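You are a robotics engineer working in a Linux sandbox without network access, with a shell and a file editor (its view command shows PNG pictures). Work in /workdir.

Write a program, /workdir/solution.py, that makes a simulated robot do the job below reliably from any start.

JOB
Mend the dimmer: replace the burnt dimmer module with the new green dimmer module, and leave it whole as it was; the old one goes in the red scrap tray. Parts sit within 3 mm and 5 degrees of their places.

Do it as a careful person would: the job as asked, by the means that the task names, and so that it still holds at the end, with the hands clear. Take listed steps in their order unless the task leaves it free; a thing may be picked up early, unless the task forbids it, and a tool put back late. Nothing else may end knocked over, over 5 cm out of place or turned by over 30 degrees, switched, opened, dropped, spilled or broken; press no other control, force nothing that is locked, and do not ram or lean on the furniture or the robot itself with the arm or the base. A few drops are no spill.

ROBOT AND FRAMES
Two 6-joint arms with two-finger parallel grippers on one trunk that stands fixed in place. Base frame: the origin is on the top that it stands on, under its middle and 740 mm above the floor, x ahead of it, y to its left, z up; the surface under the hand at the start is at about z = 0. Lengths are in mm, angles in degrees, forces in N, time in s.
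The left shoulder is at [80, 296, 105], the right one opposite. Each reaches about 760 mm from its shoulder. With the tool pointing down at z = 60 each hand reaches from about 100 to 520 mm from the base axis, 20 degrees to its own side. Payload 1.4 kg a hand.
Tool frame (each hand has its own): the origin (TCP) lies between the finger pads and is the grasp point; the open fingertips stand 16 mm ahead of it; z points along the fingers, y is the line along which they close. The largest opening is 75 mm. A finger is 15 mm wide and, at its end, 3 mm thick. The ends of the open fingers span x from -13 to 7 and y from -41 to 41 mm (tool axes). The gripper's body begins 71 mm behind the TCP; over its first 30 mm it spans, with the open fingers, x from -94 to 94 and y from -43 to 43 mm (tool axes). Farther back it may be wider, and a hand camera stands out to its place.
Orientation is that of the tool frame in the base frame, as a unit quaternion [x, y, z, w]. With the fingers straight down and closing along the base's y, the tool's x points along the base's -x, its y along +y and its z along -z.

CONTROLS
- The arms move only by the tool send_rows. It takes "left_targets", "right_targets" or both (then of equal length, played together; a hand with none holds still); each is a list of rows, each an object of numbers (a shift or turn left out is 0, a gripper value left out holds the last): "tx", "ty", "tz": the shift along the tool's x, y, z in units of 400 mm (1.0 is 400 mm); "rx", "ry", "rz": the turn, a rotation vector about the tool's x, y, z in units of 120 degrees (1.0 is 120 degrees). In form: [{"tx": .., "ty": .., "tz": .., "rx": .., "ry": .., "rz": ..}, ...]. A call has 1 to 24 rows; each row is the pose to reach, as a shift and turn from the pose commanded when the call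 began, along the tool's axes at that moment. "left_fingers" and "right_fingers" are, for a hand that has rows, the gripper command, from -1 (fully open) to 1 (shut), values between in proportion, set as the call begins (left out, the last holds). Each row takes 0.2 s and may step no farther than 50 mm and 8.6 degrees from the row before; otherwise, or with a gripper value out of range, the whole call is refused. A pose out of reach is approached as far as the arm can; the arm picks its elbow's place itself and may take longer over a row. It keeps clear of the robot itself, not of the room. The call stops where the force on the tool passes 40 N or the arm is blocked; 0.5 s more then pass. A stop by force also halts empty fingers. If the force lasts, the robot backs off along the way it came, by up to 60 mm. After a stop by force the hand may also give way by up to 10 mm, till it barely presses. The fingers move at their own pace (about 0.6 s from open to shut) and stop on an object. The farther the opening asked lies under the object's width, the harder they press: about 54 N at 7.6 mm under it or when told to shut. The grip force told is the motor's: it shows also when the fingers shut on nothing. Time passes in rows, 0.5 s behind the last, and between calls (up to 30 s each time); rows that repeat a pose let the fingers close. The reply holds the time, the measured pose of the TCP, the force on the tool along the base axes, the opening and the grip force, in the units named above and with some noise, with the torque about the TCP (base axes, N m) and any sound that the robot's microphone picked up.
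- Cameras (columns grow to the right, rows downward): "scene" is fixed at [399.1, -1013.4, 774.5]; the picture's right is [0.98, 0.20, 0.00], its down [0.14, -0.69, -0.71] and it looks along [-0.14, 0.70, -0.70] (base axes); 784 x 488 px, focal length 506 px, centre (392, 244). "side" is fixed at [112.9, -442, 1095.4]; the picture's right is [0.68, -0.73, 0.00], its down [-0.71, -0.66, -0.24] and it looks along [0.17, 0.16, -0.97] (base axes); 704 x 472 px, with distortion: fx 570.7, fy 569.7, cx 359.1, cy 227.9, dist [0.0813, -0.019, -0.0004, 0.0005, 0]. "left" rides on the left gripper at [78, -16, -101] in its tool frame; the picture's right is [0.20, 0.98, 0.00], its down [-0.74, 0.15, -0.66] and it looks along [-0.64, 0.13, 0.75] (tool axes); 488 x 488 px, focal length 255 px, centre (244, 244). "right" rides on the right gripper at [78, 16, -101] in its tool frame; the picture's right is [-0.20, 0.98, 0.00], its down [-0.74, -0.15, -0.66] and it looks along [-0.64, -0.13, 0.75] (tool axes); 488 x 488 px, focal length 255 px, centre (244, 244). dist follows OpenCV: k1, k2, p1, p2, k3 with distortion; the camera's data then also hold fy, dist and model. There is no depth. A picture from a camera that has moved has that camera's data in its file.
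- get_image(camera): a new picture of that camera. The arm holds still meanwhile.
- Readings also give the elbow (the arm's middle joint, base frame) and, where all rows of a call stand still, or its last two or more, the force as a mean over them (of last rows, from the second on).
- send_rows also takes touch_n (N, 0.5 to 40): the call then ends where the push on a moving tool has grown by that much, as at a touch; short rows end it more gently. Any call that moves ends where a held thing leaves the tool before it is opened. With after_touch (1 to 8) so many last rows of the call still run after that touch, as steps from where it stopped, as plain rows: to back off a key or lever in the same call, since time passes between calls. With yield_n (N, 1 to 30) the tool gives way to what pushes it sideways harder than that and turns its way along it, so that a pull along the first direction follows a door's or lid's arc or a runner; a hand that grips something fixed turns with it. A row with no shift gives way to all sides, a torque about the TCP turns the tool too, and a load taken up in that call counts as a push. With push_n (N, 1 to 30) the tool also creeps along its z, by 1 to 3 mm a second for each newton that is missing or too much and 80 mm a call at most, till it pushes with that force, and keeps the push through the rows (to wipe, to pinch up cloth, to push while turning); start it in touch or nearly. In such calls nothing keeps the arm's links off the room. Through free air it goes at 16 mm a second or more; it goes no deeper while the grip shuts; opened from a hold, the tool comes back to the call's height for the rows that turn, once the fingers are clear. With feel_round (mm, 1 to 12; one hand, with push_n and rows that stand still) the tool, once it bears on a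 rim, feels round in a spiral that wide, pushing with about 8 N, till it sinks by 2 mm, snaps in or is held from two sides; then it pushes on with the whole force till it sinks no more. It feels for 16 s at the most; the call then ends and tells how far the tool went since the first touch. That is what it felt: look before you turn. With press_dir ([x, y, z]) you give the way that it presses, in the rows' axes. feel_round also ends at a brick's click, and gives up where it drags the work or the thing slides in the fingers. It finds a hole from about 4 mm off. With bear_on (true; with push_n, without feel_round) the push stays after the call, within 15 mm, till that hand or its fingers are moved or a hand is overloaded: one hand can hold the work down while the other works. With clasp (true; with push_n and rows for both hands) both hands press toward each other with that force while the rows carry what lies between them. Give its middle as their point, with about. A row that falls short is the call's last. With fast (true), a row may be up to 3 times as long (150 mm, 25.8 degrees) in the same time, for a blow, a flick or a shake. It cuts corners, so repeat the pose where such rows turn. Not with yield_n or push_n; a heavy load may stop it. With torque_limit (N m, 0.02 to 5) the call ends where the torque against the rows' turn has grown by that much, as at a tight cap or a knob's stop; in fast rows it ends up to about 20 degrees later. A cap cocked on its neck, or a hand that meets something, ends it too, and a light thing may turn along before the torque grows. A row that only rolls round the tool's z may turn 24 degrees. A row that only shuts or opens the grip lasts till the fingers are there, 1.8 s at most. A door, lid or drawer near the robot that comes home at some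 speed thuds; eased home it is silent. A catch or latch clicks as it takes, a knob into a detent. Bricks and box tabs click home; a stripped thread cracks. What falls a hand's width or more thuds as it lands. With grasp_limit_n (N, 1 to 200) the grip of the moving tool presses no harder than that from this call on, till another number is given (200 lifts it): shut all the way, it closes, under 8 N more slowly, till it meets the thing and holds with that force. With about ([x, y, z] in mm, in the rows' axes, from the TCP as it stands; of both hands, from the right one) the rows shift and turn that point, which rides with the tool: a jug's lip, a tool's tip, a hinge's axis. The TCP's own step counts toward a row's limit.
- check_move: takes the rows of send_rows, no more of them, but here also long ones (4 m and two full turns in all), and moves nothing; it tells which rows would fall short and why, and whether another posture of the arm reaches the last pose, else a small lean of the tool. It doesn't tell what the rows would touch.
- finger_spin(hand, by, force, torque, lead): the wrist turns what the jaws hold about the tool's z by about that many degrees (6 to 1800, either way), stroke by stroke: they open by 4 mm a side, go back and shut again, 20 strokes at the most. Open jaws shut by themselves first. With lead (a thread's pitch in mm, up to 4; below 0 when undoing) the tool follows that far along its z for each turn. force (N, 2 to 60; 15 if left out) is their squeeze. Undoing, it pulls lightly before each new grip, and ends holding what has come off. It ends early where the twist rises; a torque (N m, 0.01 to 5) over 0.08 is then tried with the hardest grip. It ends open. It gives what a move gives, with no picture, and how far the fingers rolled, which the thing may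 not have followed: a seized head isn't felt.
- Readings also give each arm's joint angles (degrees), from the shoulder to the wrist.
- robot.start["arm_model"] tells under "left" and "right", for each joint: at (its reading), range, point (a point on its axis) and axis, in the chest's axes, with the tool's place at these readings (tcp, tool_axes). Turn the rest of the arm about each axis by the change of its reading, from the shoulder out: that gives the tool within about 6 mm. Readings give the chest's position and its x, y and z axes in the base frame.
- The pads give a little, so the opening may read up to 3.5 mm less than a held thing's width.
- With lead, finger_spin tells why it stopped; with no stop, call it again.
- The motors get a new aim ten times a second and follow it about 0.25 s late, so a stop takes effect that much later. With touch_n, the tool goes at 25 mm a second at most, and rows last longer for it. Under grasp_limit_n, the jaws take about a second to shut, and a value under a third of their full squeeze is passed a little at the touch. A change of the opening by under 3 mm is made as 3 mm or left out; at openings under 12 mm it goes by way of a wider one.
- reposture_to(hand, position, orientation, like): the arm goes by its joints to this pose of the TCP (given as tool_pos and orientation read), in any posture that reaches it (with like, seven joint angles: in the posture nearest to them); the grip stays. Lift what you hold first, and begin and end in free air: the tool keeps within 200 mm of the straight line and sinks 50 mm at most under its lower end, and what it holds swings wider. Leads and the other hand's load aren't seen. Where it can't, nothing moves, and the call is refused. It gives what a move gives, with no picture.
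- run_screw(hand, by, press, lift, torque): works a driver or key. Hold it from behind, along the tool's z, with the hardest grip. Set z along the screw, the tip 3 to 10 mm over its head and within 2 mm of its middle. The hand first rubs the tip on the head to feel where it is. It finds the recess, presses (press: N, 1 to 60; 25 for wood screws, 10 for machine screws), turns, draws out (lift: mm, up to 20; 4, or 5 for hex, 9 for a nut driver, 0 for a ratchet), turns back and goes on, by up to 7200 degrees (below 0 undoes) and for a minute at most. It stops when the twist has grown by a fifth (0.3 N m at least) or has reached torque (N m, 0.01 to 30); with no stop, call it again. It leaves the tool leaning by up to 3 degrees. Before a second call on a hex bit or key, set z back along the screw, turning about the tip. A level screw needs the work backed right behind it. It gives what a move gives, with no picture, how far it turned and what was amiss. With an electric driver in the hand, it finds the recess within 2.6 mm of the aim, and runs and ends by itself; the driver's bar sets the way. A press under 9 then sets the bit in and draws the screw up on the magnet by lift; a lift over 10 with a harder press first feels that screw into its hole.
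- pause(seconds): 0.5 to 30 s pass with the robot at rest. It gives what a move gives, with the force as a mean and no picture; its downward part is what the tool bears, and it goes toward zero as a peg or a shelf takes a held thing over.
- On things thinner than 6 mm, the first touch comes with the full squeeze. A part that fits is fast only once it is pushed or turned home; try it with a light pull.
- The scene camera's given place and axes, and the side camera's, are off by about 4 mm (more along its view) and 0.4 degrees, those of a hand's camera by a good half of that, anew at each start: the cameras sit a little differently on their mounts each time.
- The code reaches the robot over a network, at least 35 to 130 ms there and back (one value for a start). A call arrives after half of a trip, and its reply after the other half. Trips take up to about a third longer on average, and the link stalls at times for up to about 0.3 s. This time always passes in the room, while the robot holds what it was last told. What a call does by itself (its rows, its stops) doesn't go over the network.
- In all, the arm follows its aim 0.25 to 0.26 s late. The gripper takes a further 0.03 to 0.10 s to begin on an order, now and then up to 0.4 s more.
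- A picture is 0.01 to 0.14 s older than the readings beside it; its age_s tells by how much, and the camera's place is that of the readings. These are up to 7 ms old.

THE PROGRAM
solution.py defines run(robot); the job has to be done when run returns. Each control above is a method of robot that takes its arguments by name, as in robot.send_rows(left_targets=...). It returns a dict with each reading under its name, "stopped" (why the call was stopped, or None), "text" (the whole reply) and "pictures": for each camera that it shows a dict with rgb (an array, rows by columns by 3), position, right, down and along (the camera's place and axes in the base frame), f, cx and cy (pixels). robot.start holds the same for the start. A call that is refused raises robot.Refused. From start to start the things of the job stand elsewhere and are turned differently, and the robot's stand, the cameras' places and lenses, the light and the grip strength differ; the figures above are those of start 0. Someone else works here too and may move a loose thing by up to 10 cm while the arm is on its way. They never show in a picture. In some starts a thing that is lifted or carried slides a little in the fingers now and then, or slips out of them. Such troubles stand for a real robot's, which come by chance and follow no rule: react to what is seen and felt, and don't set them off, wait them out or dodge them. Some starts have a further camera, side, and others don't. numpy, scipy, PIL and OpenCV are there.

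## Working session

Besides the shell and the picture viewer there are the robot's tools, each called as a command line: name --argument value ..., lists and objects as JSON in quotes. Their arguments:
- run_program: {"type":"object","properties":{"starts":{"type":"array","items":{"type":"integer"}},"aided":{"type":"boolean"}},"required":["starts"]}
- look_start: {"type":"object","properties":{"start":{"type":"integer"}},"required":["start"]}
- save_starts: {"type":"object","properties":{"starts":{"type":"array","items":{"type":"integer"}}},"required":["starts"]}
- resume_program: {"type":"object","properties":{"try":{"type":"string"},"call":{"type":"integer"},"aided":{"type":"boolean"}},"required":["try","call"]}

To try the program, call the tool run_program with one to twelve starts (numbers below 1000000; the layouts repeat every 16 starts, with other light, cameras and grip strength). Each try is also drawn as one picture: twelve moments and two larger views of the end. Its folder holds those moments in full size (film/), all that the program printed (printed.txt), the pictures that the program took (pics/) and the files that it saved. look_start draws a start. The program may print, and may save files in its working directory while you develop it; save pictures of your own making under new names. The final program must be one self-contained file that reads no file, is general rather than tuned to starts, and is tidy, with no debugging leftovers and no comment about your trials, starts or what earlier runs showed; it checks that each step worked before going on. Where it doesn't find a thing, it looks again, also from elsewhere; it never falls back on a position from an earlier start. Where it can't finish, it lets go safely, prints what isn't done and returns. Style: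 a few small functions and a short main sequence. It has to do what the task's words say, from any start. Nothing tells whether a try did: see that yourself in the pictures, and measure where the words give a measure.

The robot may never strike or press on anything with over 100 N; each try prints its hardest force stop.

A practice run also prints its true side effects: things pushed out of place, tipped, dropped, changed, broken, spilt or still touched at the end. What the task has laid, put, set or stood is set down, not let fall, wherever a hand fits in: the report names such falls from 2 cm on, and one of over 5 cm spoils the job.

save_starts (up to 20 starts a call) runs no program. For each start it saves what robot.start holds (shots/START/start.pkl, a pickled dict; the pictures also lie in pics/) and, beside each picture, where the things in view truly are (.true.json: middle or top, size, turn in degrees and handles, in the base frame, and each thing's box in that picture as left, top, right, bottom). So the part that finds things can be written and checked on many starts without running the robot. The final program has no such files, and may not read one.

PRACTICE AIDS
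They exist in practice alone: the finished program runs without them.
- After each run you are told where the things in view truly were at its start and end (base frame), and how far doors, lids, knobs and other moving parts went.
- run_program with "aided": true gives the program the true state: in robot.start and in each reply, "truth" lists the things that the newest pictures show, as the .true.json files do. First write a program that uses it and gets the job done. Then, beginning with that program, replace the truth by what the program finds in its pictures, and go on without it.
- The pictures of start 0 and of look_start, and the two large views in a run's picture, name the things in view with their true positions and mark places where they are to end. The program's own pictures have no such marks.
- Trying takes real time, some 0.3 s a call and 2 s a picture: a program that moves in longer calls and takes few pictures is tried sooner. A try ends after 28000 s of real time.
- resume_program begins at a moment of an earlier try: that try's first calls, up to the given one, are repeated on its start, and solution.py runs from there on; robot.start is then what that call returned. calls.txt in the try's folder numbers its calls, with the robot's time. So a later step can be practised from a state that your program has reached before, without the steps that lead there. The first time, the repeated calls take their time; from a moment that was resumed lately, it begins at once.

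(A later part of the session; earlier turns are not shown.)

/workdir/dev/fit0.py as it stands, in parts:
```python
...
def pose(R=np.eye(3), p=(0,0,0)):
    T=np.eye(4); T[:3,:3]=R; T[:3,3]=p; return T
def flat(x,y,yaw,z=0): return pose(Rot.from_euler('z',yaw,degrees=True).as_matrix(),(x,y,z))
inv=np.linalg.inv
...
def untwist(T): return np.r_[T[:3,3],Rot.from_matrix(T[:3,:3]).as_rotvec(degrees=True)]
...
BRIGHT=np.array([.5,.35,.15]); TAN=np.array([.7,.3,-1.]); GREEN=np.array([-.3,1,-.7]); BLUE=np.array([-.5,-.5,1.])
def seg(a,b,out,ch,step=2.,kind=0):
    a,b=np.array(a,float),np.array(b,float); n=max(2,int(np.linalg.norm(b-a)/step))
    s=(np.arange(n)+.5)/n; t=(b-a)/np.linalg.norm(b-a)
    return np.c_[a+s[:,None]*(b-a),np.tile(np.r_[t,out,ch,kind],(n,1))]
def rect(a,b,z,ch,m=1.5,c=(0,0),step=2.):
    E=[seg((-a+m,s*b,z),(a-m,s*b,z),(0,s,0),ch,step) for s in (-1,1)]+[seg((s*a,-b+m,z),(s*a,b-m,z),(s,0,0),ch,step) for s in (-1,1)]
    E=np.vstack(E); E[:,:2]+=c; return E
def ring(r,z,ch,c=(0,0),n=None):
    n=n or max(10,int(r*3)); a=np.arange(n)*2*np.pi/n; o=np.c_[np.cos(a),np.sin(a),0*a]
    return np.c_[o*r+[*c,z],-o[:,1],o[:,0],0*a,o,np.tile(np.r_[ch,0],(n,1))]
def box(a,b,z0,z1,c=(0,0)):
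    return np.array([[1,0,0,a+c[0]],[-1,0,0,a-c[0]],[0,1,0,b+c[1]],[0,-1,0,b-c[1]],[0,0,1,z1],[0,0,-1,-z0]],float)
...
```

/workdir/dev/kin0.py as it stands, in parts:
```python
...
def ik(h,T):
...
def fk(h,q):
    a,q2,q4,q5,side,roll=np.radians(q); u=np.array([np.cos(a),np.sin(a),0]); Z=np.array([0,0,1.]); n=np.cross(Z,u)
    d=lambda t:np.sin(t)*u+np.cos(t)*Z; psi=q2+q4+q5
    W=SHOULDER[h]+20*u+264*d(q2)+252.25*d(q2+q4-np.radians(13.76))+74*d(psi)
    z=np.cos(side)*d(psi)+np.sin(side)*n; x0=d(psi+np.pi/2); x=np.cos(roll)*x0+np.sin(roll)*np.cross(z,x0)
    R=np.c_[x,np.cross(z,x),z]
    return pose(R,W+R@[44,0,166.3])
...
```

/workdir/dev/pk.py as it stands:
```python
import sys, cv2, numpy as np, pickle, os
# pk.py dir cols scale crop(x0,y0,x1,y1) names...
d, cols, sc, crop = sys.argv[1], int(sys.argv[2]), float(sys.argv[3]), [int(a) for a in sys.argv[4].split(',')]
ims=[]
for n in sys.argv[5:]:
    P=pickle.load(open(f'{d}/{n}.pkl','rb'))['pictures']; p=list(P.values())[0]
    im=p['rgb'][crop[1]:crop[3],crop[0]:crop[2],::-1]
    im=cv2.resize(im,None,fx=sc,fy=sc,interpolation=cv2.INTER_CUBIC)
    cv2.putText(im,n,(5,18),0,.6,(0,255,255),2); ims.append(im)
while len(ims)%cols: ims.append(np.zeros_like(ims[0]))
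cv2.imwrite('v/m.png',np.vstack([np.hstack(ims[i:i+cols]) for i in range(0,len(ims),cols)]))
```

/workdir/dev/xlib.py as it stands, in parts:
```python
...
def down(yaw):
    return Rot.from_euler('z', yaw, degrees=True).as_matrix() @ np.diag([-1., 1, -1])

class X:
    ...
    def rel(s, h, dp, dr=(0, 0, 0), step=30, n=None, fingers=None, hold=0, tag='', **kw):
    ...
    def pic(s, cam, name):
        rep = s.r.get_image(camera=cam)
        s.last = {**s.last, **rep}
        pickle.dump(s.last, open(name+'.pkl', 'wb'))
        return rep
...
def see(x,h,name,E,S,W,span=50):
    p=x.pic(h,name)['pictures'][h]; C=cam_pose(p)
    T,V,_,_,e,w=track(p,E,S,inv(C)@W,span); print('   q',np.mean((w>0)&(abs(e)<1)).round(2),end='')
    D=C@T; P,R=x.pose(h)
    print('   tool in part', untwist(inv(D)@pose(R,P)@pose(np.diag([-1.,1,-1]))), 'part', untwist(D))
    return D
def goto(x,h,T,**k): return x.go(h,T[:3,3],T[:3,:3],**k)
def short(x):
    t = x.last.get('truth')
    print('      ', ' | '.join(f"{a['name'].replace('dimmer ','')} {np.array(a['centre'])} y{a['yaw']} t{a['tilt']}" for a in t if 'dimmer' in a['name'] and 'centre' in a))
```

resume_program --try "010_start12" --call 53 --aided true

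```text
start 12: the program ran to its end; ended at 86 s after 37 calls; force stops 0; side effects: dim base is still touched; picture: runs/011_start12/film.png
truly, at the start (base frame, mm): dimmer base middle [313.0, -82.0, 6.0], turned -32.0 degrees; green dimmer module middle [258.0, -452.0, 20.0], turned -61.0 degrees; dimmer cover middle [313.0, -82.0, 21.0], turned -32.0 degrees; dimmer knob middle [313.0, -82.0, 43.0], turned -32.0 degrees; red scrap tray top [344.0, 306.0, 4.0], turned -51.0 degrees; scrap tray middle [344.0, 306.0, 15.0], turned -51.0 degrees; masking tape middle [698.0, 290.0, 13.0], turned -6.0 degrees; leaflet middle [591.0, -30.0, 133.0], turned -104.0 degrees; bench bin middle [718.0, 470.0, 30.0], turned -92.0 degrees; bench bin middle [718.0, -530.0, 30.0], turned -88.0 degrees
truly, at the end (base frame, mm): dimmer base middle [312.0, -81.0, 6.0], turned -32.0 degrees; green dimmer module middle [258.0, -452.0, 20.0], turned -61.0 degrees; dimmer cover middle [243.0, -155.0, 13.0], turned -51.0 degrees; dimmer knob middle [329.0, -200.0, 9.0], turned -33.0 degrees; burnt dimmer module middle [313.0, -81.0, 24.0], turned -32.0 degrees; red scrap tray top [344.0, 306.0, 4.0], turned -51.0 degrees; leaflet middle [591.0, -30.0, 133.0], turned -104.0 degrees; scrap tray middle [344.0, 306.0, 15.0], turned -51.0 degrees
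 -81.  24.] y-32.0 t0
 t 66.9 p [311.3 -78.2  28.9] eul [  0.5    1.11 -33.46] F [-3.4, -1.5, -9.5] w 58.1 51.9 stop None []
       base [313. -81.   6.] y-32.0 t0 | green module [ 258. -452.   20.] y-61.0 t0 | cover [313. -81.  21.] y-32.0 t0 | knob [ 329. -200.    9.] y-33.0 t0 | burnt module [313. -81.  24.] y-32.0 t0
 t 68.7 p [311.2 -78.5  39.6] eul [ -0.32   1.46 -33.47] F [0.1, -0.4, -2.0] w 58.1 51.9 stop None []
     ['heard: pop']
       base [313. -81.   6.] y-32.0 t0 | green module [ 258. -452.   20.] y-61.0 t0 | cover [312. -82.  32.] y-32.0 t1 | knob [ 329. -200.    9.] y-33.0 t0 | burnt module [313. -81.  24.] y-32.0 t0
 t 69.7 p [310.6 -79.3  48.7] eul [ -0.57   1.5  -33.61] F [0.3, 0.5, -0.7] w 58.1 51.8 stop None []
 t 71.0 p [311.8 -79.   68.3] eul [ -0.46   1.54 -33.61] F [-0.4, -0.2, -1.7] w 58.1 51.8 stop None []
 t 72.4 p [346.  -99.5 104.4] eul [  2.58   0.17 -33.13] F [-3.5, -1.6, -2.5] w 58.1 51.7 stop None []
 t 74.2 p [ 256.6 -163.5   99.8] eul [  9.32  -2.09 -45.27] F [11.9, 9.9, -0.8] w 58.1 51.3 stop None []
     ['the left forearm leant on something, up to 15 N']
 t 77.8 p [ 242.3 -157.2   67.2] eul [ 15.78   5.08 -48.28] F [-0.5, 0.1, -0.5] w 58.1 51.8 stop stopped in row 12 (right hand): the arm was blocked (hand on the other arm); the commanded pose is now the measured one []
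     ['the left forearm leant on something, up to 26 N', 'stops so far: 1', 'stopped in row 12 (right hand): the arm was blocked (hand on the other arm); the commanded pose is now the measured one']
 t 78.9 p [ 237.7 -160.4   65.1] eul [ 14.68   4.6  -46.64] F [1.8, -0.1, -0.6] w 58.1 52.1 stop None []
     ['stops so far: 1']
 t 80.7 p [ 237.7 -160.5   64.9] eul [ 14.73   4.49 -46.65] F [2.1, 1.3, 1.4] w 74.9 0.1 stop None []
     ['stops so far: 1']
 t 81.7 p [ 230.1 -166.4   94.6] eul [ 11.95   4.49 -45.23] F [-0.9, -0.8, -1.3] w 74.9 0.2 stop None []
     ['stops so far: 1']
 t 82.9 p [ 228.3 -165.   134.3] eul [ 11.92   4.54 -44.71] F [1.4, 0.4, -1.4] w 74.9 0.0 stop None []
     ['stops so far: 1']
 t 84.7 p [315.2 -77.2 104.4] eul [  2.81   0.99 -34.31] F [-0.9, -0.8, -0.4] w 74.9 0.0 stop None []
     ['stops so far: 1']
 t 86.0 p [312.2 -77.3  71.9] eul [  0.99   1.49 -33.48] F [-1.7, -1.7, 1.2] w 74.9 0.1 stop None []
     ['stops so far: 1']
       base [312. -81.   6.] y-32.0 t0 | green module [ 258. -452.   20.] y-61.0 t0 | cover [ 243. -155.   13.] y-51.0 t0 | knob [ 329. -200.    9.] y-33.0 t0 | burnt module [313. -81.  24.] y-32.0 t0
```

```bash
cd /workdir; R=$(ls -d runs/* | tail -1); echo $R; sed 's/green module [^|]*| //; s/knob [^|]*| //' $R/printed.txt | cut -c1-230 | head -22; tail -3 $R/calls.txt;  python3 dev/pk.py $R 3 1.5 80,20,420,340 d1 d1l d2 d7 d8 d9
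```

```text
runs/011_start12
   q 0.88   tool in part [  -0.46   -1.54   95.56   -0.06   -1.91 -179.95] part [311.73 -73.63  -2.41   1.44  -2.74 146.35]
 t 56.8 p [314.5 -73.8  62.2] eul [  2.22   1.76 -33.94] F [-0.7, 0.4, 0.9] w 74.9 0.0 stop None []
 t 57.6 p [312.  -75.5  56.3] eul [  1.57   1.92 -33.94] F [1.1, 0.7, 0.9] w 74.9 0.1 stop None []
   q 0.86   tool in part [  1.38  -0.76  59.08  -0.69   0.34 179.73] part [312.25 -74.88  -2.8    1.35  -2.31 146.27]
 t 59.3 p [312.9 -75.6  31.4] eul [  1.45   1.52 -33.81] F [0.7, 0.9, 0.3] w 74.9 0.0 stop None []
 t 60.1 p [313.1 -75.7  28.8] eul [  1.6    1.44 -33.7 ] F [1.1, 0.9, 1.2] w 74.9 0.0 stop None []
 t 61.8 p [312.3 -77.3  28. ] eul [  0.97   1.13 -33.71] F [-1.1, -0.6, 1.9] w 58.1 51.9 stop None []
       base [312. -81.   6.] y-32.0 t0 | cover [312. -81.  21.] y-32.0 t0 | burnt module [313. -81.  24.] y-32.0 t0
 t 63.6 p [312.  -77.7  28.3] eul [  0.94   1.24 -33.71] F [-0.7, -1.5, -1.4] w 58.1 51.8 stop None []
       base [312. -81.   6.] y-32.0 t0 | cover [312. -81.  21.] y-32.0 t0 | burnt module [313. -81.  24.] y-32.0 t0
 t 65.4 p [311.6 -78.6  28.3] eul [  0.72   1.18 -33.71] F [-3.2, 0.4, -5.1] w 58.1 52.0 stop None []
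       base [312. -81.   6.] y-32.0 t0 | cover [312. -81.  21.] y-32.0 t0 | burnt module [313. -81.  24.] y-32.0 t0
 t 66.9 p [311.3 -78.2  28.9] eul [  0.5    1.11 -33.46] F [-3.4, -1.5, -9.5] w 58.1 51.9 stop None []
       base [313. -81.   6.] y-32.0 t0 | cover [313. -81.  21.] y-32.0 t0 | burnt module [313. -81.  24.] y-32.0 t0
 t 68.7 p [311.2 -78.5  39.6] eul [ -0.32   1.46 -33.47] F [0.1, -0.4, -2.0] w 58.1 51.9 stop None []
     ['heard: pop']
       base [313. -81.   6.] y-32.0 t0 | cover [312. -82.  32.] y-32.0 t1 | burnt module [313. -81.  24.] y-32.0 t0
 t 69.7 p [310.6 -79.3  48.7] eul [ -0.57   1.5  -33.61] F [0.3, 0.5, -0.7] w 58.1 51.8 stop None []
 t 71.0 p [311.8 -79.   68.3] eul [ -0.46   1.54 -33.61] F [-0.4, -0.2, -1.7] w 58.1 51.8 stop None []
 t 72.4 p [346.  -99.5 104.4] eul [  2.58   0.17 -33.13] F [-3.5, -1.6, -2.5] w 58.1 51.7 stop None []
 t 74.2 p [ 256.6 -163.5   99.8] eul [  9.32  -2.09 -45.27] F [11.9, 9.9, -0.8] w 58.1 51.3 stop None []
     ['the left forearm leant on something, up to 15 N']
88 86.0 s send_rows
89 86.1 s get_image
90 86.2 s get_image
```

View /workdir/v/m.png

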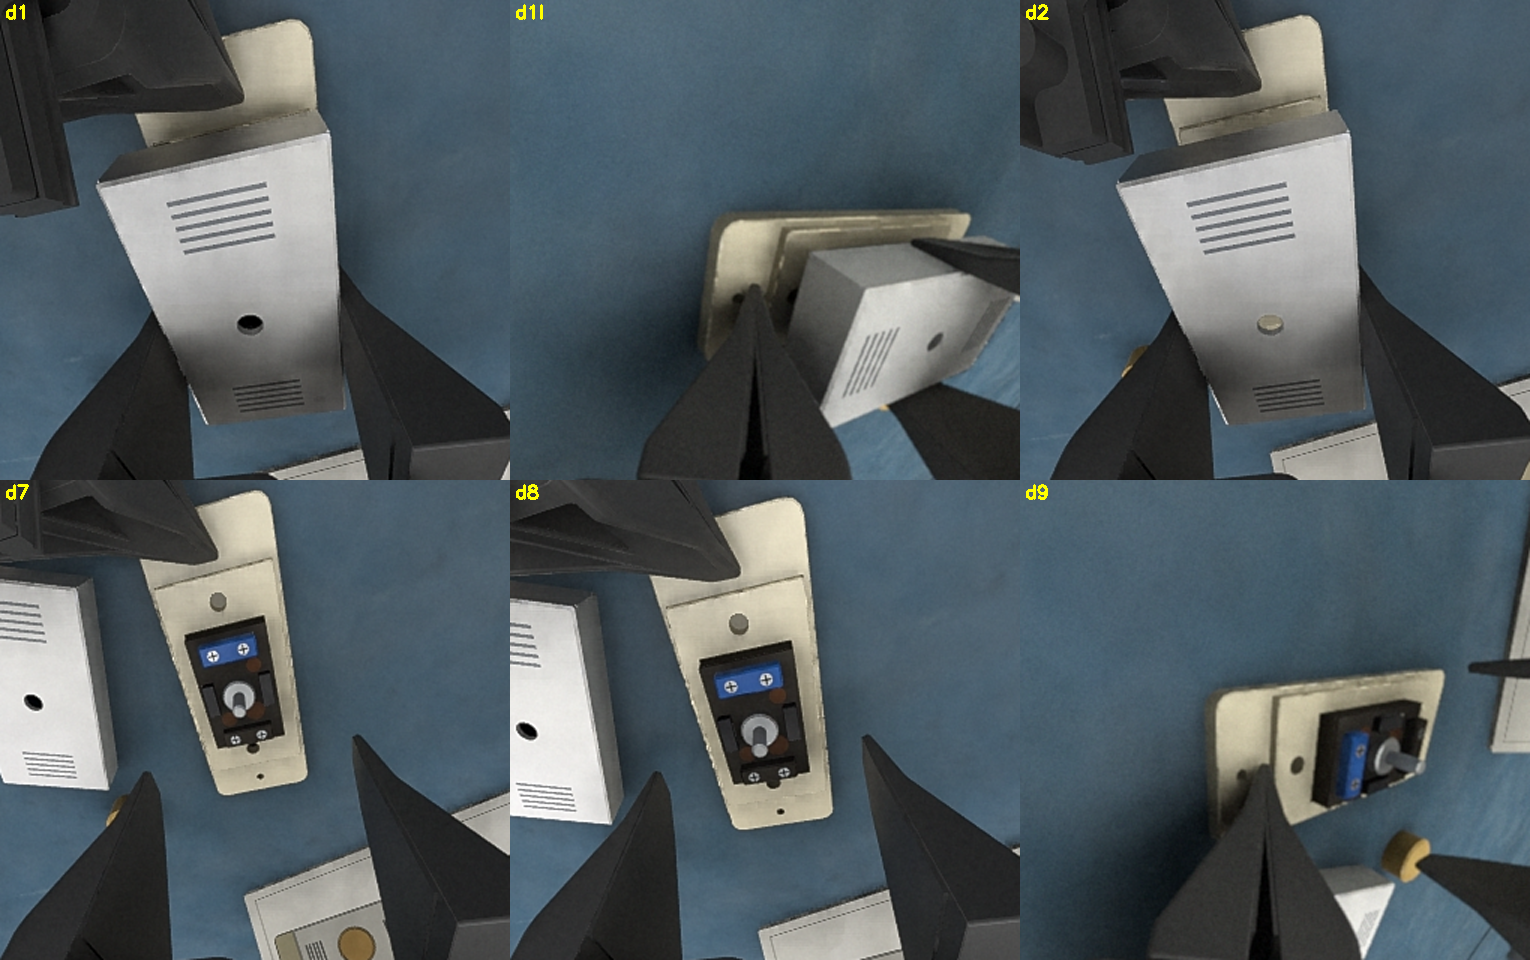

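```bash
cd /workdir; cat >> dev/fit0.py <<'EOF'
def open0():
    E=[rect(29,19,20.5,-BRIGHT),rect(29,19,12,-BRIGHT)]
    for s in (-1,1):
        E+=[seg((s*73,-22,8),(s*73,22,8),(s,0,0),BRIGHT),seg((-66,s*29.5,8),(66,s*29.5,8),(0,s,0),BRIGHT),ring(2,8,-BRIGHT,(s*63,0)),ring(3,12,-BRIGHT,(s*41,0))]
    return np.vstack(E),[box(29,19,5,20.5),box(50,27,8,12),box(73,29.5,0,8)]
EOF
cat > dev/e8.py <<'EOF'
def pull(x,h,name,n=12):
    for i in range(n):
        r=x.rel(h,[0,0,5],step=3,hold=2); x.pic(h,f'{name}{i}'); short(x)
        if 'pop' in r['text'] or (i>2 and abs(r[h+'_force'][2])<3): break
def run(robot):
    x = X(robot); h = 'right'; g='left'
    E,S=open0(); W=flat(313,-82,148)
    G=lambda z,s=0:pose(down(180),(s,0,z))
    D=see(x,h,'c4',E,S,W)
    goto(x,h,D@G(50),it=2,fingers=-0.4)
    D=see(x,h,'c5',E,S,D,10)
    goto(x,h,D@G(31),it=2,step=8)
    x.rel(h,[0,0,0],fingers=1,hold=3)
    x.pic(h,'c6');x.pic(g,'c7');short(x)
    pull(x,h,'p')
    x.rel(h,[0,0,5]); x.pic(h,'d1'); x.pic(g,'d1l')
    x.rel(h,[0,0,15]); x.pic(h,'d2'); x.pic(g,'d2l')
    x.rel(h,[0,0,30]); x.pic(h,'d3'); x.pic(g,'d3l')
    goto(x,h,D@G(80,-45)); x.pic(h,'d4'); x.pic(g,'d4l'); short(x)
EOF
cat dev/xlib.py dev/fit0.py dev/kin0.py dev/e8.py > solution.py
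```

```text
(no output)
```

resume_program --try "011_start12" --call 88 --aided true

```text
start 12: the program ran to its end; ended at 104 s after 29 calls; force stops 0; side effects: dim base is still touched; dim burnt is still touched; picture: runs/012_start12/film.png
truly, at the start (base frame, mm): dimmer base middle [313.0, -82.0, 6.0], turned -32.0 degrees; green dimmer module middle [258.0, -452.0, 20.0], turned -61.0 degrees; dimmer cover middle [313.0, -82.0, 21.0], turned -32.0 degrees; dimmer knob middle [313.0, -82.0, 43.0], turned -32.0 degrees; red scrap tray top [344.0, 306.0, 4.0], turned -51.0 degrees; scrap tray middle [344.0, 306.0, 15.0], turned -51.0 degrees; masking tape middle [698.0, 290.0, 13.0], turned -6.0 degrees; leaflet middle [591.0, -30.0, 133.0], turned -104.0 degrees; bench bin middle [718.0, 470.0, 30.0], turned -92.0 degrees; bench bin middle [718.0, -530.0, 30.0], turned -88.0 degrees
truly, at the end (base frame, mm): dimmer base middle [314.0, -79.0, 6.0], turned -32.0 degrees; green dimmer module middle [258.0, -452.0, 20.0], turned -61.0 degrees; dimmer cover middle [243.0, -155.0, 13.0], turned -51.0 degrees; dimmer knob middle [329.0, -200.0, 9.0], turned -33.0 degrees; burnt dimmer module middle [346.0, -104.0, 78.0], turned -32.0 degrees; red scrap tray top [344.0, 306.0, 4.0], turned -51.0 degrees; leaflet middle [591.0, -30.0, 133.0], turned -104.0 degrees; scrap tray middle [344.0, 306.0, 15.0], turned -51.0 degrees
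  ['stops so far: 1']
 t 90.2 p [314.4 -73.8  30.6] eul [  1.24   1.45 -33.34] F [2.7, 1.0, 7.4] w 53.0 0.1 stop None []
     ['stops so far: 1']
 t 91.9 p [313.6 -74.7  31.2] eul [  0.91   1.35 -33.6 ] F [2.0, 1.4, 6.5] w 37.2 51.9 stop None []
     ['stops so far: 1']
       base [314. -79.   6.] y-32.0 t0 | green module [ 258. -452.   20.] y-61.0 t0 | cover [ 243. -155.   13.] y-51.0 t0 | knob [ 329. -200.    9.] y-33.0 t0 | burnt module [313. -79.  24.] y-32.0 t0
 t 93.6 p [313.6 -74.9  31.3] eul [  0.91   1.35 -33.6 ] F [1.0, -0.4, 3.0] w 37.2 52.1 stop None []
     ['stops so far: 1']
       base [314. -79.   6.] y-32.0 t0 | green module [ 258. -452.   20.] y-61.0 t0 | cover [ 243. -155.   13.] y-51.0 t0 | knob [ 329. -200.    9.] y-33.0 t0 | burnt module [313. -79.  24.] y-32.0 t0
 t 95.2 p [313.4 -75.1  31.5] eul [  0.8    1.32 -33.6 ] F [0.7, -1.5, 0.7] w 37.2 51.3 stop None []
     ['stops so far: 1']
       base [314. -79.   6.] y-32.0 t0 | green module [ 258. -452.   20.] y-61.0 t0 | cover [ 243. -155.   13.] y-51.0 t0 | knob [ 329. -200.    9.] y-33.0 t0 | burnt module [313. -79.  24.] y-32.0 t0
 t 96.8 p [312.8 -75.8  31.7] eul [  0.58   1.25 -33.6 ] F [0.3, 0.0, -1.9] w 37.2 51.7 stop None []
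     ['stops so far: 1']
       base [314. -79.   6.] y-32.0 t0 | green module [ 258. -452.   20.] y-61.0 t0 | cover [ 243. -155.   13.] y-51.0 t0 | knob [ 329. -200.    9.] y-33.0 t0 | burnt module [313. -79.  24.] y-32.0 t0
 t 98.4 p [312.5 -76.3  34.3] eul [  0.4    1.44 -33.6 ] F [0.2, -0.1, -1.4] w 37.2 52.2 stop None []
     ['stops so far: 1']
       base [314. -79.   6.] y-32.0 t0 | green module [ 258. -452.   20.] y-61.0 t0 | cover [ 243. -155.   13.] y-51.0 t0 | knob [ 329. -200.    9.] y-33.0 t0 | burnt module [313. -79.  26.] y-32.0 t1
 t 99.4 p [312.2 -76.1  37.7] eul [  0.07   1.34 -33.61] F [0.7, -0.2, -2.6] w 37.2 51.9 stop None []
     ['stops so far: 1']
 t 100.5 p [310.  -78.2  52.8] eul [ -0.64   1.72 -33.62] F [-0.2, 0.3, -1.5] w 37.2 52.2 stop None []
     ['stops so far: 1']
 t 101.8 p [309.  -77.6  83.9] eul [ -0.75   1.69 -33.37] F [1.3, -0.8, -1.2] w 37.2 52.0 stop None []
     ['stops so far: 1']
 t 103.2 p [ 347.1 -103.    84.6] eul [  1.07   0.81 -33.96] F [-2.2, -0.5, -0.5] w 37.2 52.3 stop None []
     ['stops so far: 1']
       base [314. -79.   6.] y-32.0 t0 | green module [ 258. -452.   20.] y-61.0 t0 | cover [ 243. -155.   13.] y-51.0 t0 | knob [ 329. -200.    9.] y-33.0 t0 | burnt module [ 346. -104.   78.] y-32.0 t0
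```

```bash
cd /workdir; R=$(ls -d runs/* | tail -1); echo $R; grep -v "stops so" $R/printed.txt | sed 's/green module [^|]*| //; s/knob [^|]*| //; s/cover [^|]*| //'  | cut -c1-230 | head -12; tail -3 $R/calls.txt;  python3 dev/pk.py $R 3 1.5 80,20,420,340 c6 d1 d1l d3 d3l d4
```

```text
runs/012_start12
   q 0.81   tool in part [  -0.2     1.25   75.09    0.06   -0.28 -179.99] part [311.71 -74.31  -3.03   1.55  -1.6  146.48]
 t 87.1 p [311.4 -76.2  47.2] eul [  0.85   1.57 -33.23] F [-0.5, 0.6, 0.9] w 53.0 0.0 stop None []
 t 87.9 p [311.  -76.5  44.6] eul [  0.42   1.8  -33.35] F [-2.1, -1.6, -0.2] w 53.0 0.1 stop None []
   q 0.77   tool in part [   0.91    1.32   47.19    0.47    0.52 -179.8 ] part [311.79 -74.71  -2.58   1.63  -1.53 146.43]
 t 89.4 p [314.6 -73.8  32.3] eul [  1.1    1.52 -33.34] F [0.8, 0.7, 0.2] w 53.0 0.0 stop None []
 t 90.2 p [314.4 -73.8  30.6] eul [  1.24   1.45 -33.34] F [2.7, 1.0, 7.4] w 53.0 0.1 stop None []
 t 91.9 p [313.6 -74.7  31.2] eul [  0.91   1.35 -33.6 ] F [2.0, 1.4, 6.5] w 37.2 51.9 stop None []
       base [314. -79.   6.] y-32.0 t0 | burnt module [313. -79.  24.] y-32.0 t0
 t 93.6 p [313.6 -74.9  31.3] eul [  0.91   1.35 -33.6 ] F [1.0, -0.4, 3.0] w 37.2 52.1 stop None []
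       base [314. -79.   6.] y-32.0 t0 | burnt module [313. -79.  24.] y-32.0 t0
 t 95.2 p [313.4 -75.1  31.5] eul [  0.8    1.32 -33.6 ] F [0.7, -1.5, 0.7] w 37.2 51.3 stop None []
       base [314. -79.   6.] y-32.0 t0 | burnt module [313. -79.  24.] y-32.0 t0
115 103.2 s send_rows
116 103.4 s get_image
117 103.5 s get_image
```

View /workdir/v/m.png

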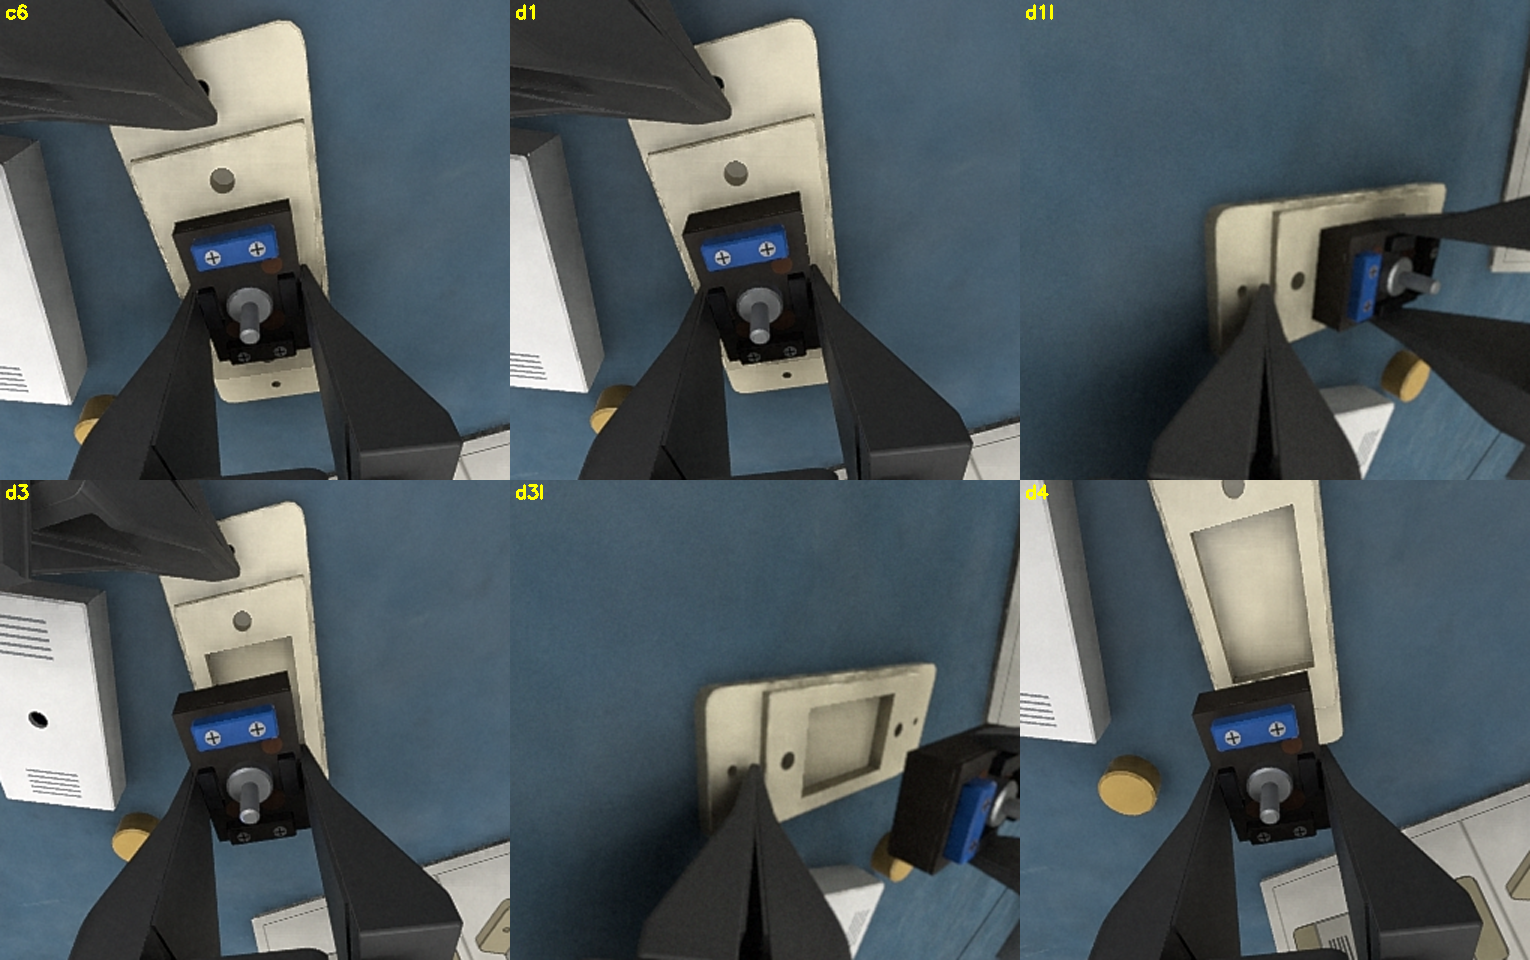

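```bash
cd /workdir; cat > dev/e6.py <<'EOF'
def run(robot):
    x = X(robot); g='left'
    P,R=x.pose(g); C=pose(R,P); log=[]
    def path(Q,tag,**kw):
        nonlocal C
        V=[untwist(inv(C)@fk(g,q)) for q in Q]
        rows=[dict(zip(('tx','ty','tz','rx','ry','rz'),map(float,np.r_[v[:3]/400,v[3:]/120]))) for v in V]
        rep=x.last=robot.send_rows(left_targets=rows,**kw); C=fk(g,Q[-1])
        log.append((tag,Q[-1],{k:v for k,v in rep.items() if k.startswith('left')}))
    q0=ik(g,C)[0]; q=ik(g,pose(down(-20),(290,100,60)))[0]
    path(np.linspace(q0,q,12)[1:],'go')
    for s,n in ((1,8),(-1,14),(1,14)):
        for i in range(n):
            q=q+s*np.array([.12,.12,-.12,.3,.3,.3]); path([q],'ramp')
    rng=np.random.default_rng(0); qb=q
    for i in range(12):
        q=qb+rng.normal(size=6)*.3; path([q],'rand')
    A=np.array([.6,.8,.8,1.5,1.5,1.5])
    for i in range(12):
        q=qb+rng.normal(size=6)*.3; path([q+A*a for a in (1,-.85,.7,-.55,.4,-.25,.1,0)],'dith')
    pickle.dump(log,open('log.pkl','wb'))
EOF
cat dev/xlib.py dev/fit0.py dev/kin0.py dev/e6.py > solution.py
cat > dev/t5.py <<'EOF'
import sys,pickle,glob; sys.path.insert(0,'dev')
from fit0 import *
exec(open('dev/kin0.py').read())
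np.set_printoptions(precision=2, suppress=True, linewidth=200)
log=pickle.load(open(sorted(glob.glob('runs/*/log.pkl'))[-1],'rb'))
q0=None
for tag,qc,r in log:
    M=pose(Rot.from_quat(r['left_orientation']).as_matrix(),r['left_tool_pos'])
    q=ik('left',M)[0]
    if q0 is None: q0=q
    print(tag,'q',q-q0,'dq',q-qc,'dp',(M[:3,3]-fk('left',qc)[:3,3]).round(1))
EOF
```

```text
(no output)
```

run_program --starts '[5]' --aided true

```text
start 5: the program ran to its end; ended at 67 s after 61 calls; force stops 0; side effects: none; picture: runs/013_start5/film.png
truly, at the start (base frame, mm): dimmer base middle [264.0, -342.0, 6.0], turned -26.0 degrees; green dimmer module middle [351.0, -526.0, 20.0], turned -93.0 degrees; dimmer cover middle [264.0, -342.0, 21.0], turned -26.0 degrees; dimmer knob middle [264.0, -342.0, 43.0], turned -26.0 degrees; red scrap tray top [182.0, -141.0, 4.0], turned -46.0 degrees; leaflet middle [578.0, -161.0, 133.0], turned -82.0 degrees; scrap tray middle [182.0, -141.0, 15.0], turned -46.0 degrees; masking tape middle [698.0, 190.0, 13.0], turned -6.0 degrees; bench bin middle [718.0, 370.0, 30.0], turned -92.0 degrees
truly, at the end (base frame, mm): dimmer base middle [264.0, -342.0, 6.0], turned -26.0 degrees; green dimmer module middle [351.0, -526.0, 20.0], turned -93.0 degrees; dimmer cover middle [264.0, -342.0, 21.0], turned -26.0 degrees; dimmer knob middle [264.0, -342.0, 43.0], turned -26.0 degrees; red scrap tray top [182.0, -141.0, 4.0], turned -46.0 degrees; leaflet middle [578.0, -161.0, 133.0], turned -82.0 degrees; scrap tray middle [182.0, -141.0, 15.0], turned -46.0 degrees; masking tape middle [698.0, 190.0, 13.0], turned -6.0 degrees
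```

```bash
cd /workdir; python3 dev/t5.py
```

```text
go q [0. 0. 0. 0. 0. 0.] dq [ 0.12  0.99 -0.46  0.32 -0.59  0.27] dp [-0.4 -0.8 -2.9]
ramp q [ 0.28 -0.02  0.04 -0.06  0.16 -0.06] dq [ 0.28  0.84 -0.3  -0.04 -0.73 -0.09] dp [ 0.4 -1.2 -3. ]
ramp q [ 0.05 -0.11  0.12 -0.1   0.57  0.04] dq [-0.07  0.64 -0.1  -0.37 -0.62 -0.28] dp [-0.2 -2.9 -3. ]
ramp q [ 0.15 -0.07  0.08  0.22  0.92  0.14] dq [-0.09  0.56 -0.01 -0.36 -0.57 -0.48] dp [-0.6 -2.7 -2.9]
ramp q [ 0.32 -0.1   0.17  0.22  1.28  0.56] dq [-0.04  0.4   0.19 -0.66 -0.51 -0.37] dp [-0.  -2.4 -3.1]
ramp q [ 0.33  0.01 -0.02  0.96  1.33  1.03] dq [-0.15  0.4   0.12 -0.22 -0.76 -0.2 ] dp [-2.  -2.5 -2.5]
ramp q [ 0.36 -0.05  0.12  0.85  1.74  1.05] dq [-0.24  0.21  0.38 -0.63 -0.65 -0.47] dp [-1.7 -3.1 -2.8]
ramp q [ 0.54 -0.03 -0.08  1.64  2.2   1.33] dq [-0.18  0.12  0.3  -0.14 -0.49 -0.49] dp [-2.4 -1.6 -1.7]
ramp q [ 0.73 -0.09  0.01  1.44  2.16  1.53] dq [-0.11 -0.06  0.52 -0.64 -0.83 -0.6 ] dp [-2.  -2.8 -1.9]
ramp q [ 0.58 -0.13 -0.01  1.5   2.15  1.49] dq [-0.14  0.02  0.37 -0.27 -0.53 -0.34] dp [-2.1 -1.6 -1.6]
ramp q [ 0.48 -0.09 -0.06  1.51  2.15  1.5 ] dq [-0.12  0.18  0.2   0.04 -0.24 -0.03] dp [-1.9 -0.2 -1.5]
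ramp q [ 0.44 -0.03 -0.07  1.42  2.05  1.46] dq [-0.04  0.36  0.07  0.24 -0.04  0.23] dp [-1.5  0.9 -1.8]
ramp q [ 0.38  0.01 -0.18  1.39  2.09  1.07] dq [ 0.02  0.52 -0.16  0.51  0.31  0.14] dp [-0.7  2.  -1.6]
ramp q [ 0.39 -0.1  -0.09  1.31  1.89  0.97] dq [ 0.15  0.53 -0.19  0.73  0.4   0.34] dp [-0.7  3.3 -1.4]
ramp q [ 0.35 -0.11 -0.08  0.8   1.89  0.57] dq [ 0.23  0.63 -0.3   0.53  0.7   0.25] dp [ 1.2  3.4 -1.8]
ramp q [ 0.27 -0.1  -0.07  0.72  1.53  0.61] dq [ 0.26  0.76 -0.41  0.75  0.64  0.58] dp [ 0.9  4.  -1.9]
ramp q [ 0.26 -0.1  -0.11  0.23  1.03  0.39] dq [ 0.38  0.89 -0.57  0.56  0.44  0.66] dp [ 2.2  3.1 -2.1]
ramp q [-0.01 -0.09 -0.11  0.24  1.03  0.12] dq [ 0.23  1.01 -0.69  0.86  0.74  0.69] dp [ 1.7  3.6 -2.1]
ramp q [ 0.04 -0.19  0.06 -0.58  0.38 -0.3 ] dq [ 0.4   1.04 -0.63  0.35  0.39  0.57] dp [ 3.   2.3 -2.8]
ramp q [-0.22 -0.26  0.15 -0.7   0.43 -0.57] dq [ 0.25  1.09 -0.67  0.52  0.74  0.6 ] dp [ 2.7  2.9 -2.9]
ramp q [-0.28 -0.29  0.29 -0.91  0.23 -0.98] dq [ 0.32  1.18 -0.65  0.61  0.84  0.49] dp [ 2.7  3.6 -3.4]
ramp q [-0.39 -0.47  0.41 -1.33 -0.16 -1.32] dq [ 0.33  1.11 -0.65  0.49  0.75  0.45] dp [ 3.   3.1 -3.2]
ramp q [-0.53 -0.53  0.47 -1.42 -0.51 -1.8 ] dq [ 0.31  1.18 -0.7   0.71  0.7   0.27] dp [ 2.3  3.2 -3.2]
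ramp q [-0.46 -0.79  0.75 -1.53 -0.46 -1.73] dq [ 0.26  0.8  -0.31  0.29  0.46  0.04] dp [ 1.6  2.3 -2.9]
ramp q [-0.41 -0.63  0.59 -1.37 -0.41 -1.57] dq [ 0.19  0.84 -0.35  0.15  0.2  -0.1 ] dp [ 1.4  0.8 -2.9]
ramp q [-0.36 -0.7   0.66 -1.47 -0.36 -1.51] dq [ 0.12  0.65 -0.16 -0.25 -0.05 -0.34] dp [ 1.3 -0.7 -2.8]
ramp q [-0.36 -0.69  0.67 -1.28 -0.21 -1.29] dq [-0.01  0.54 -0.03 -0.35 -0.2  -0.42] dp [ 0.4 -1.5 -2.8]
ramp q [-0.25 -0.82  0.84 -1.32 -0.21 -1.07] dq [-0.01  0.29  0.26 -0.69 -0.5  -0.49] dp [-0.  -2.4 -2.7]
ramp q [-0.2  -0.74  0.68 -0.75  0.18 -0.77] dq [-0.08  0.24  0.22 -0.43 -0.41 -0.5 ] dp [-0.8 -1.9 -2.2]
ramp q [-0.15 -0.69  0.67 -0.54  0.17 -0.27] dq [-0.15  0.18  0.33 -0.52 -0.72 -0.29] dp [-1.7 -2.6 -2.3]
ramp q [-0.07 -0.64  0.58 -0.12  0.62 -0.06] dq [-0.19  0.1   0.36 -0.4  -0.57 -0.39] dp [-2.  -2.2 -2. ]
ramp q [ 0.2  -0.63  0.51 -0.07  0.62  0.21] dq [-0.05  0.    0.42 -0.65 -0.87 -0.42] dp [-1.4 -2.8 -1.8]
ramp q [ 0.33 -0.69  0.56  0.15  1.03  0.68] dq [-0.04 -0.18  0.59 -0.73 -0.76 -0.25] dp [-1.4 -2.1 -1.6]
ramp q [ 0.4  -0.6   0.51  0.42  1.39  0.97] dq [-0.08 -0.21  0.66 -0.75 -0.7  -0.26] dp [-1.7 -2.1 -1.8]
ramp q [ 0.44 -0.64  0.44  0.69  1.7   1.25] dq [-0.17 -0.37  0.7  -0.79 -0.69 -0.28] dp [-1.9 -2.4 -1.2]
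ramp q [ 0.54 -0.69  0.4   0.99  2.11  1.57] dq [-0.18 -0.54  0.78 -0.79 -0.58 -0.26] dp [-1.9 -2.1 -0.7]
ramp q [ 0.69 -0.29  0.03  1.58  2.57  1.84] dq [-0.15 -0.27  0.53 -0.5  -0.41 -0.29] dp [-1.7 -1.5 -0.9]
rand q [ 0.67 -0.41  0.05  1.57  2.62  1.81] dq [-0.21 -0.35  0.36 -0.54 -0.2  -0.42] dp [-0.7 -2.  -0. ]
rand q [ 1.13 -0.3  -0.04  1.48  2.53  2.04] dq [-0.1  -0.56  0.68 -0.21 -0.27 -0.1 ] dp [-2.5  0.2  0.3]
rand q [ 0.53 -0.27 -0.42  1.54  2.42  2.02] dq [ 0.38 -0.17  0.45 -0.32 -0.4  -0.01] dp [-0.1  1.2 -0.9]
rand q [ 0.72 -0.09 -0.35  2.    2.58  2.09] dq [-0.24 -0.37  0.19 -0.48 -0.21 -0.14] dp [-0.1 -2.4  0.7]
rand q [ 0.71 -0.01 -0.43  1.85  2.78  2.08] dq [-0.4  -0.01  0.29  0.05 -0.07 -0.12] dp [-2.8 -0.9 -0.9]
rand q [ 0.46 -0.09 -0.38  1.89  2.78  2.06] dq [-0.07 -0.    0.17 -0.35 -0.28 -0.18] dp [-0.3 -1.4 -0.9]
rand q [ 0.64 -0.01 -0.49  2.16  2.53  2.26] dq [-0.    0.06 -0.22 -0.37 -0.08 -0.32] dp [ 1.8 -2.   0.1]
rand q [ 0.87  0.06 -0.56  1.95  2.9   2.46] dq [-0.37 -0.15 -0.14 -0.03 -0.53 -0.25] dp [-1.4 -3.5  1.2]
rand q [ 0.89 -0.03 -0.45  1.88  2.79  2.37] dq [-0.49 -0.39 -0.05  0.16 -0.2   0.05] dp [-2.  -2.4  2.3]
rand q [ 0.56 -0.01 -0.49  2.12  2.68  2.15] dq [ 0.1  -0.1  -0.12 -0.17  0.04  0.22] dp [ 1.6 -0.2  0.7]
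rand q [ 0.59 -0.03 -0.49  2.08  2.83  2.18] dq [-0.12  0.35 -0.5   0.15 -0.25  0.13] dp [ 0.5 -2.   0.2]
rand q [ 1.18  0.02 -0.47  1.95  2.74  2.21] dq [-0.13 -0.35 -0.15  0.54 -0.26 -0.12] dp [-1.8 -0.6  2.7]
dith q [ 1.16 -0.03  0.11  1.72  2.85  2.52] dq [0.02 0.18 0.07 0.04 0.06 0.11] dp [-0.3  0.7 -1.1]
dith q [ 0.98  0.31 -0.33  1.74  2.88  1.75] dq [ 0.12 -0.26  0.12 -0.15  0.01 -0.05] dp [0.6 0.3 0.7]
dith q [ 0.55  0.5  -0.19  2.52  2.85  2.84] dq [0.1  0.34 0.14 0.05 0.09 0.2 ] dp [-0.5  1.5 -2. ]
dith q [ 0.89  0.51 -0.87  1.55  2.9   2.61] dq [ 0.13  0.07 -0.24 -0.3  -0.16  0.18] dp [ 2.1 -1.2  0.2]
dith q [ 0.94  0.39 -1.1   2.01  3.1   2.53] dq [ 0.05  0.59 -0.2   0.35 -0.04  0.1 ] dp [-0.6  0.7 -1.9]
dith q [ 1.09  0.11 -0.66  2.05  2.75  2.46] dq [ 0.3   0.46 -0.42  0.35 -0.03  0.14] dp [ 1.2  1.1 -0.5]
dith q [ 0.38  0.13 -0.49  2.18  2.83  2.21] dq [ 0.21  0.05  0.19  0.07 -0.14  0.02] dp [-0.6  1.4 -0.8]
dith q [ 1.17  0.16 -0.18  2.7   3.06  2.62] dq [ 0.12  0.41 -0.11  0.4  -0.18  0.14] dp [-1.   1.  -1.2]
dith q [ 1.16  0.17 -0.42  1.61  2.94  2.05] dq [ 0.08 -0.06  0.06 -0.04 -0.    0.16] dp [0.2 0.5 0.1]
dith q [ 0.59  0.17 -0.65  1.73  2.74  2.44] dq [ 0.18  0.12  0.03 -0.04  0.06  0.23] dp [ 0.7  1.1 -0.7]
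dith q [ 1.13  0.31 -0.52  2.53  3.37  2.71] dq [ 0.18 -0.06 -0.02  0.14 -0.04  0.23] dp [0.2 1.1 0.5]
dith q [ 0.18  0.27 -0.13  2.11  3.13  2.22] dq [ 0.05 -0.07  0.27 -0.1   0.03 -0.02] dp [-0.5  0.8 -0.6]
```

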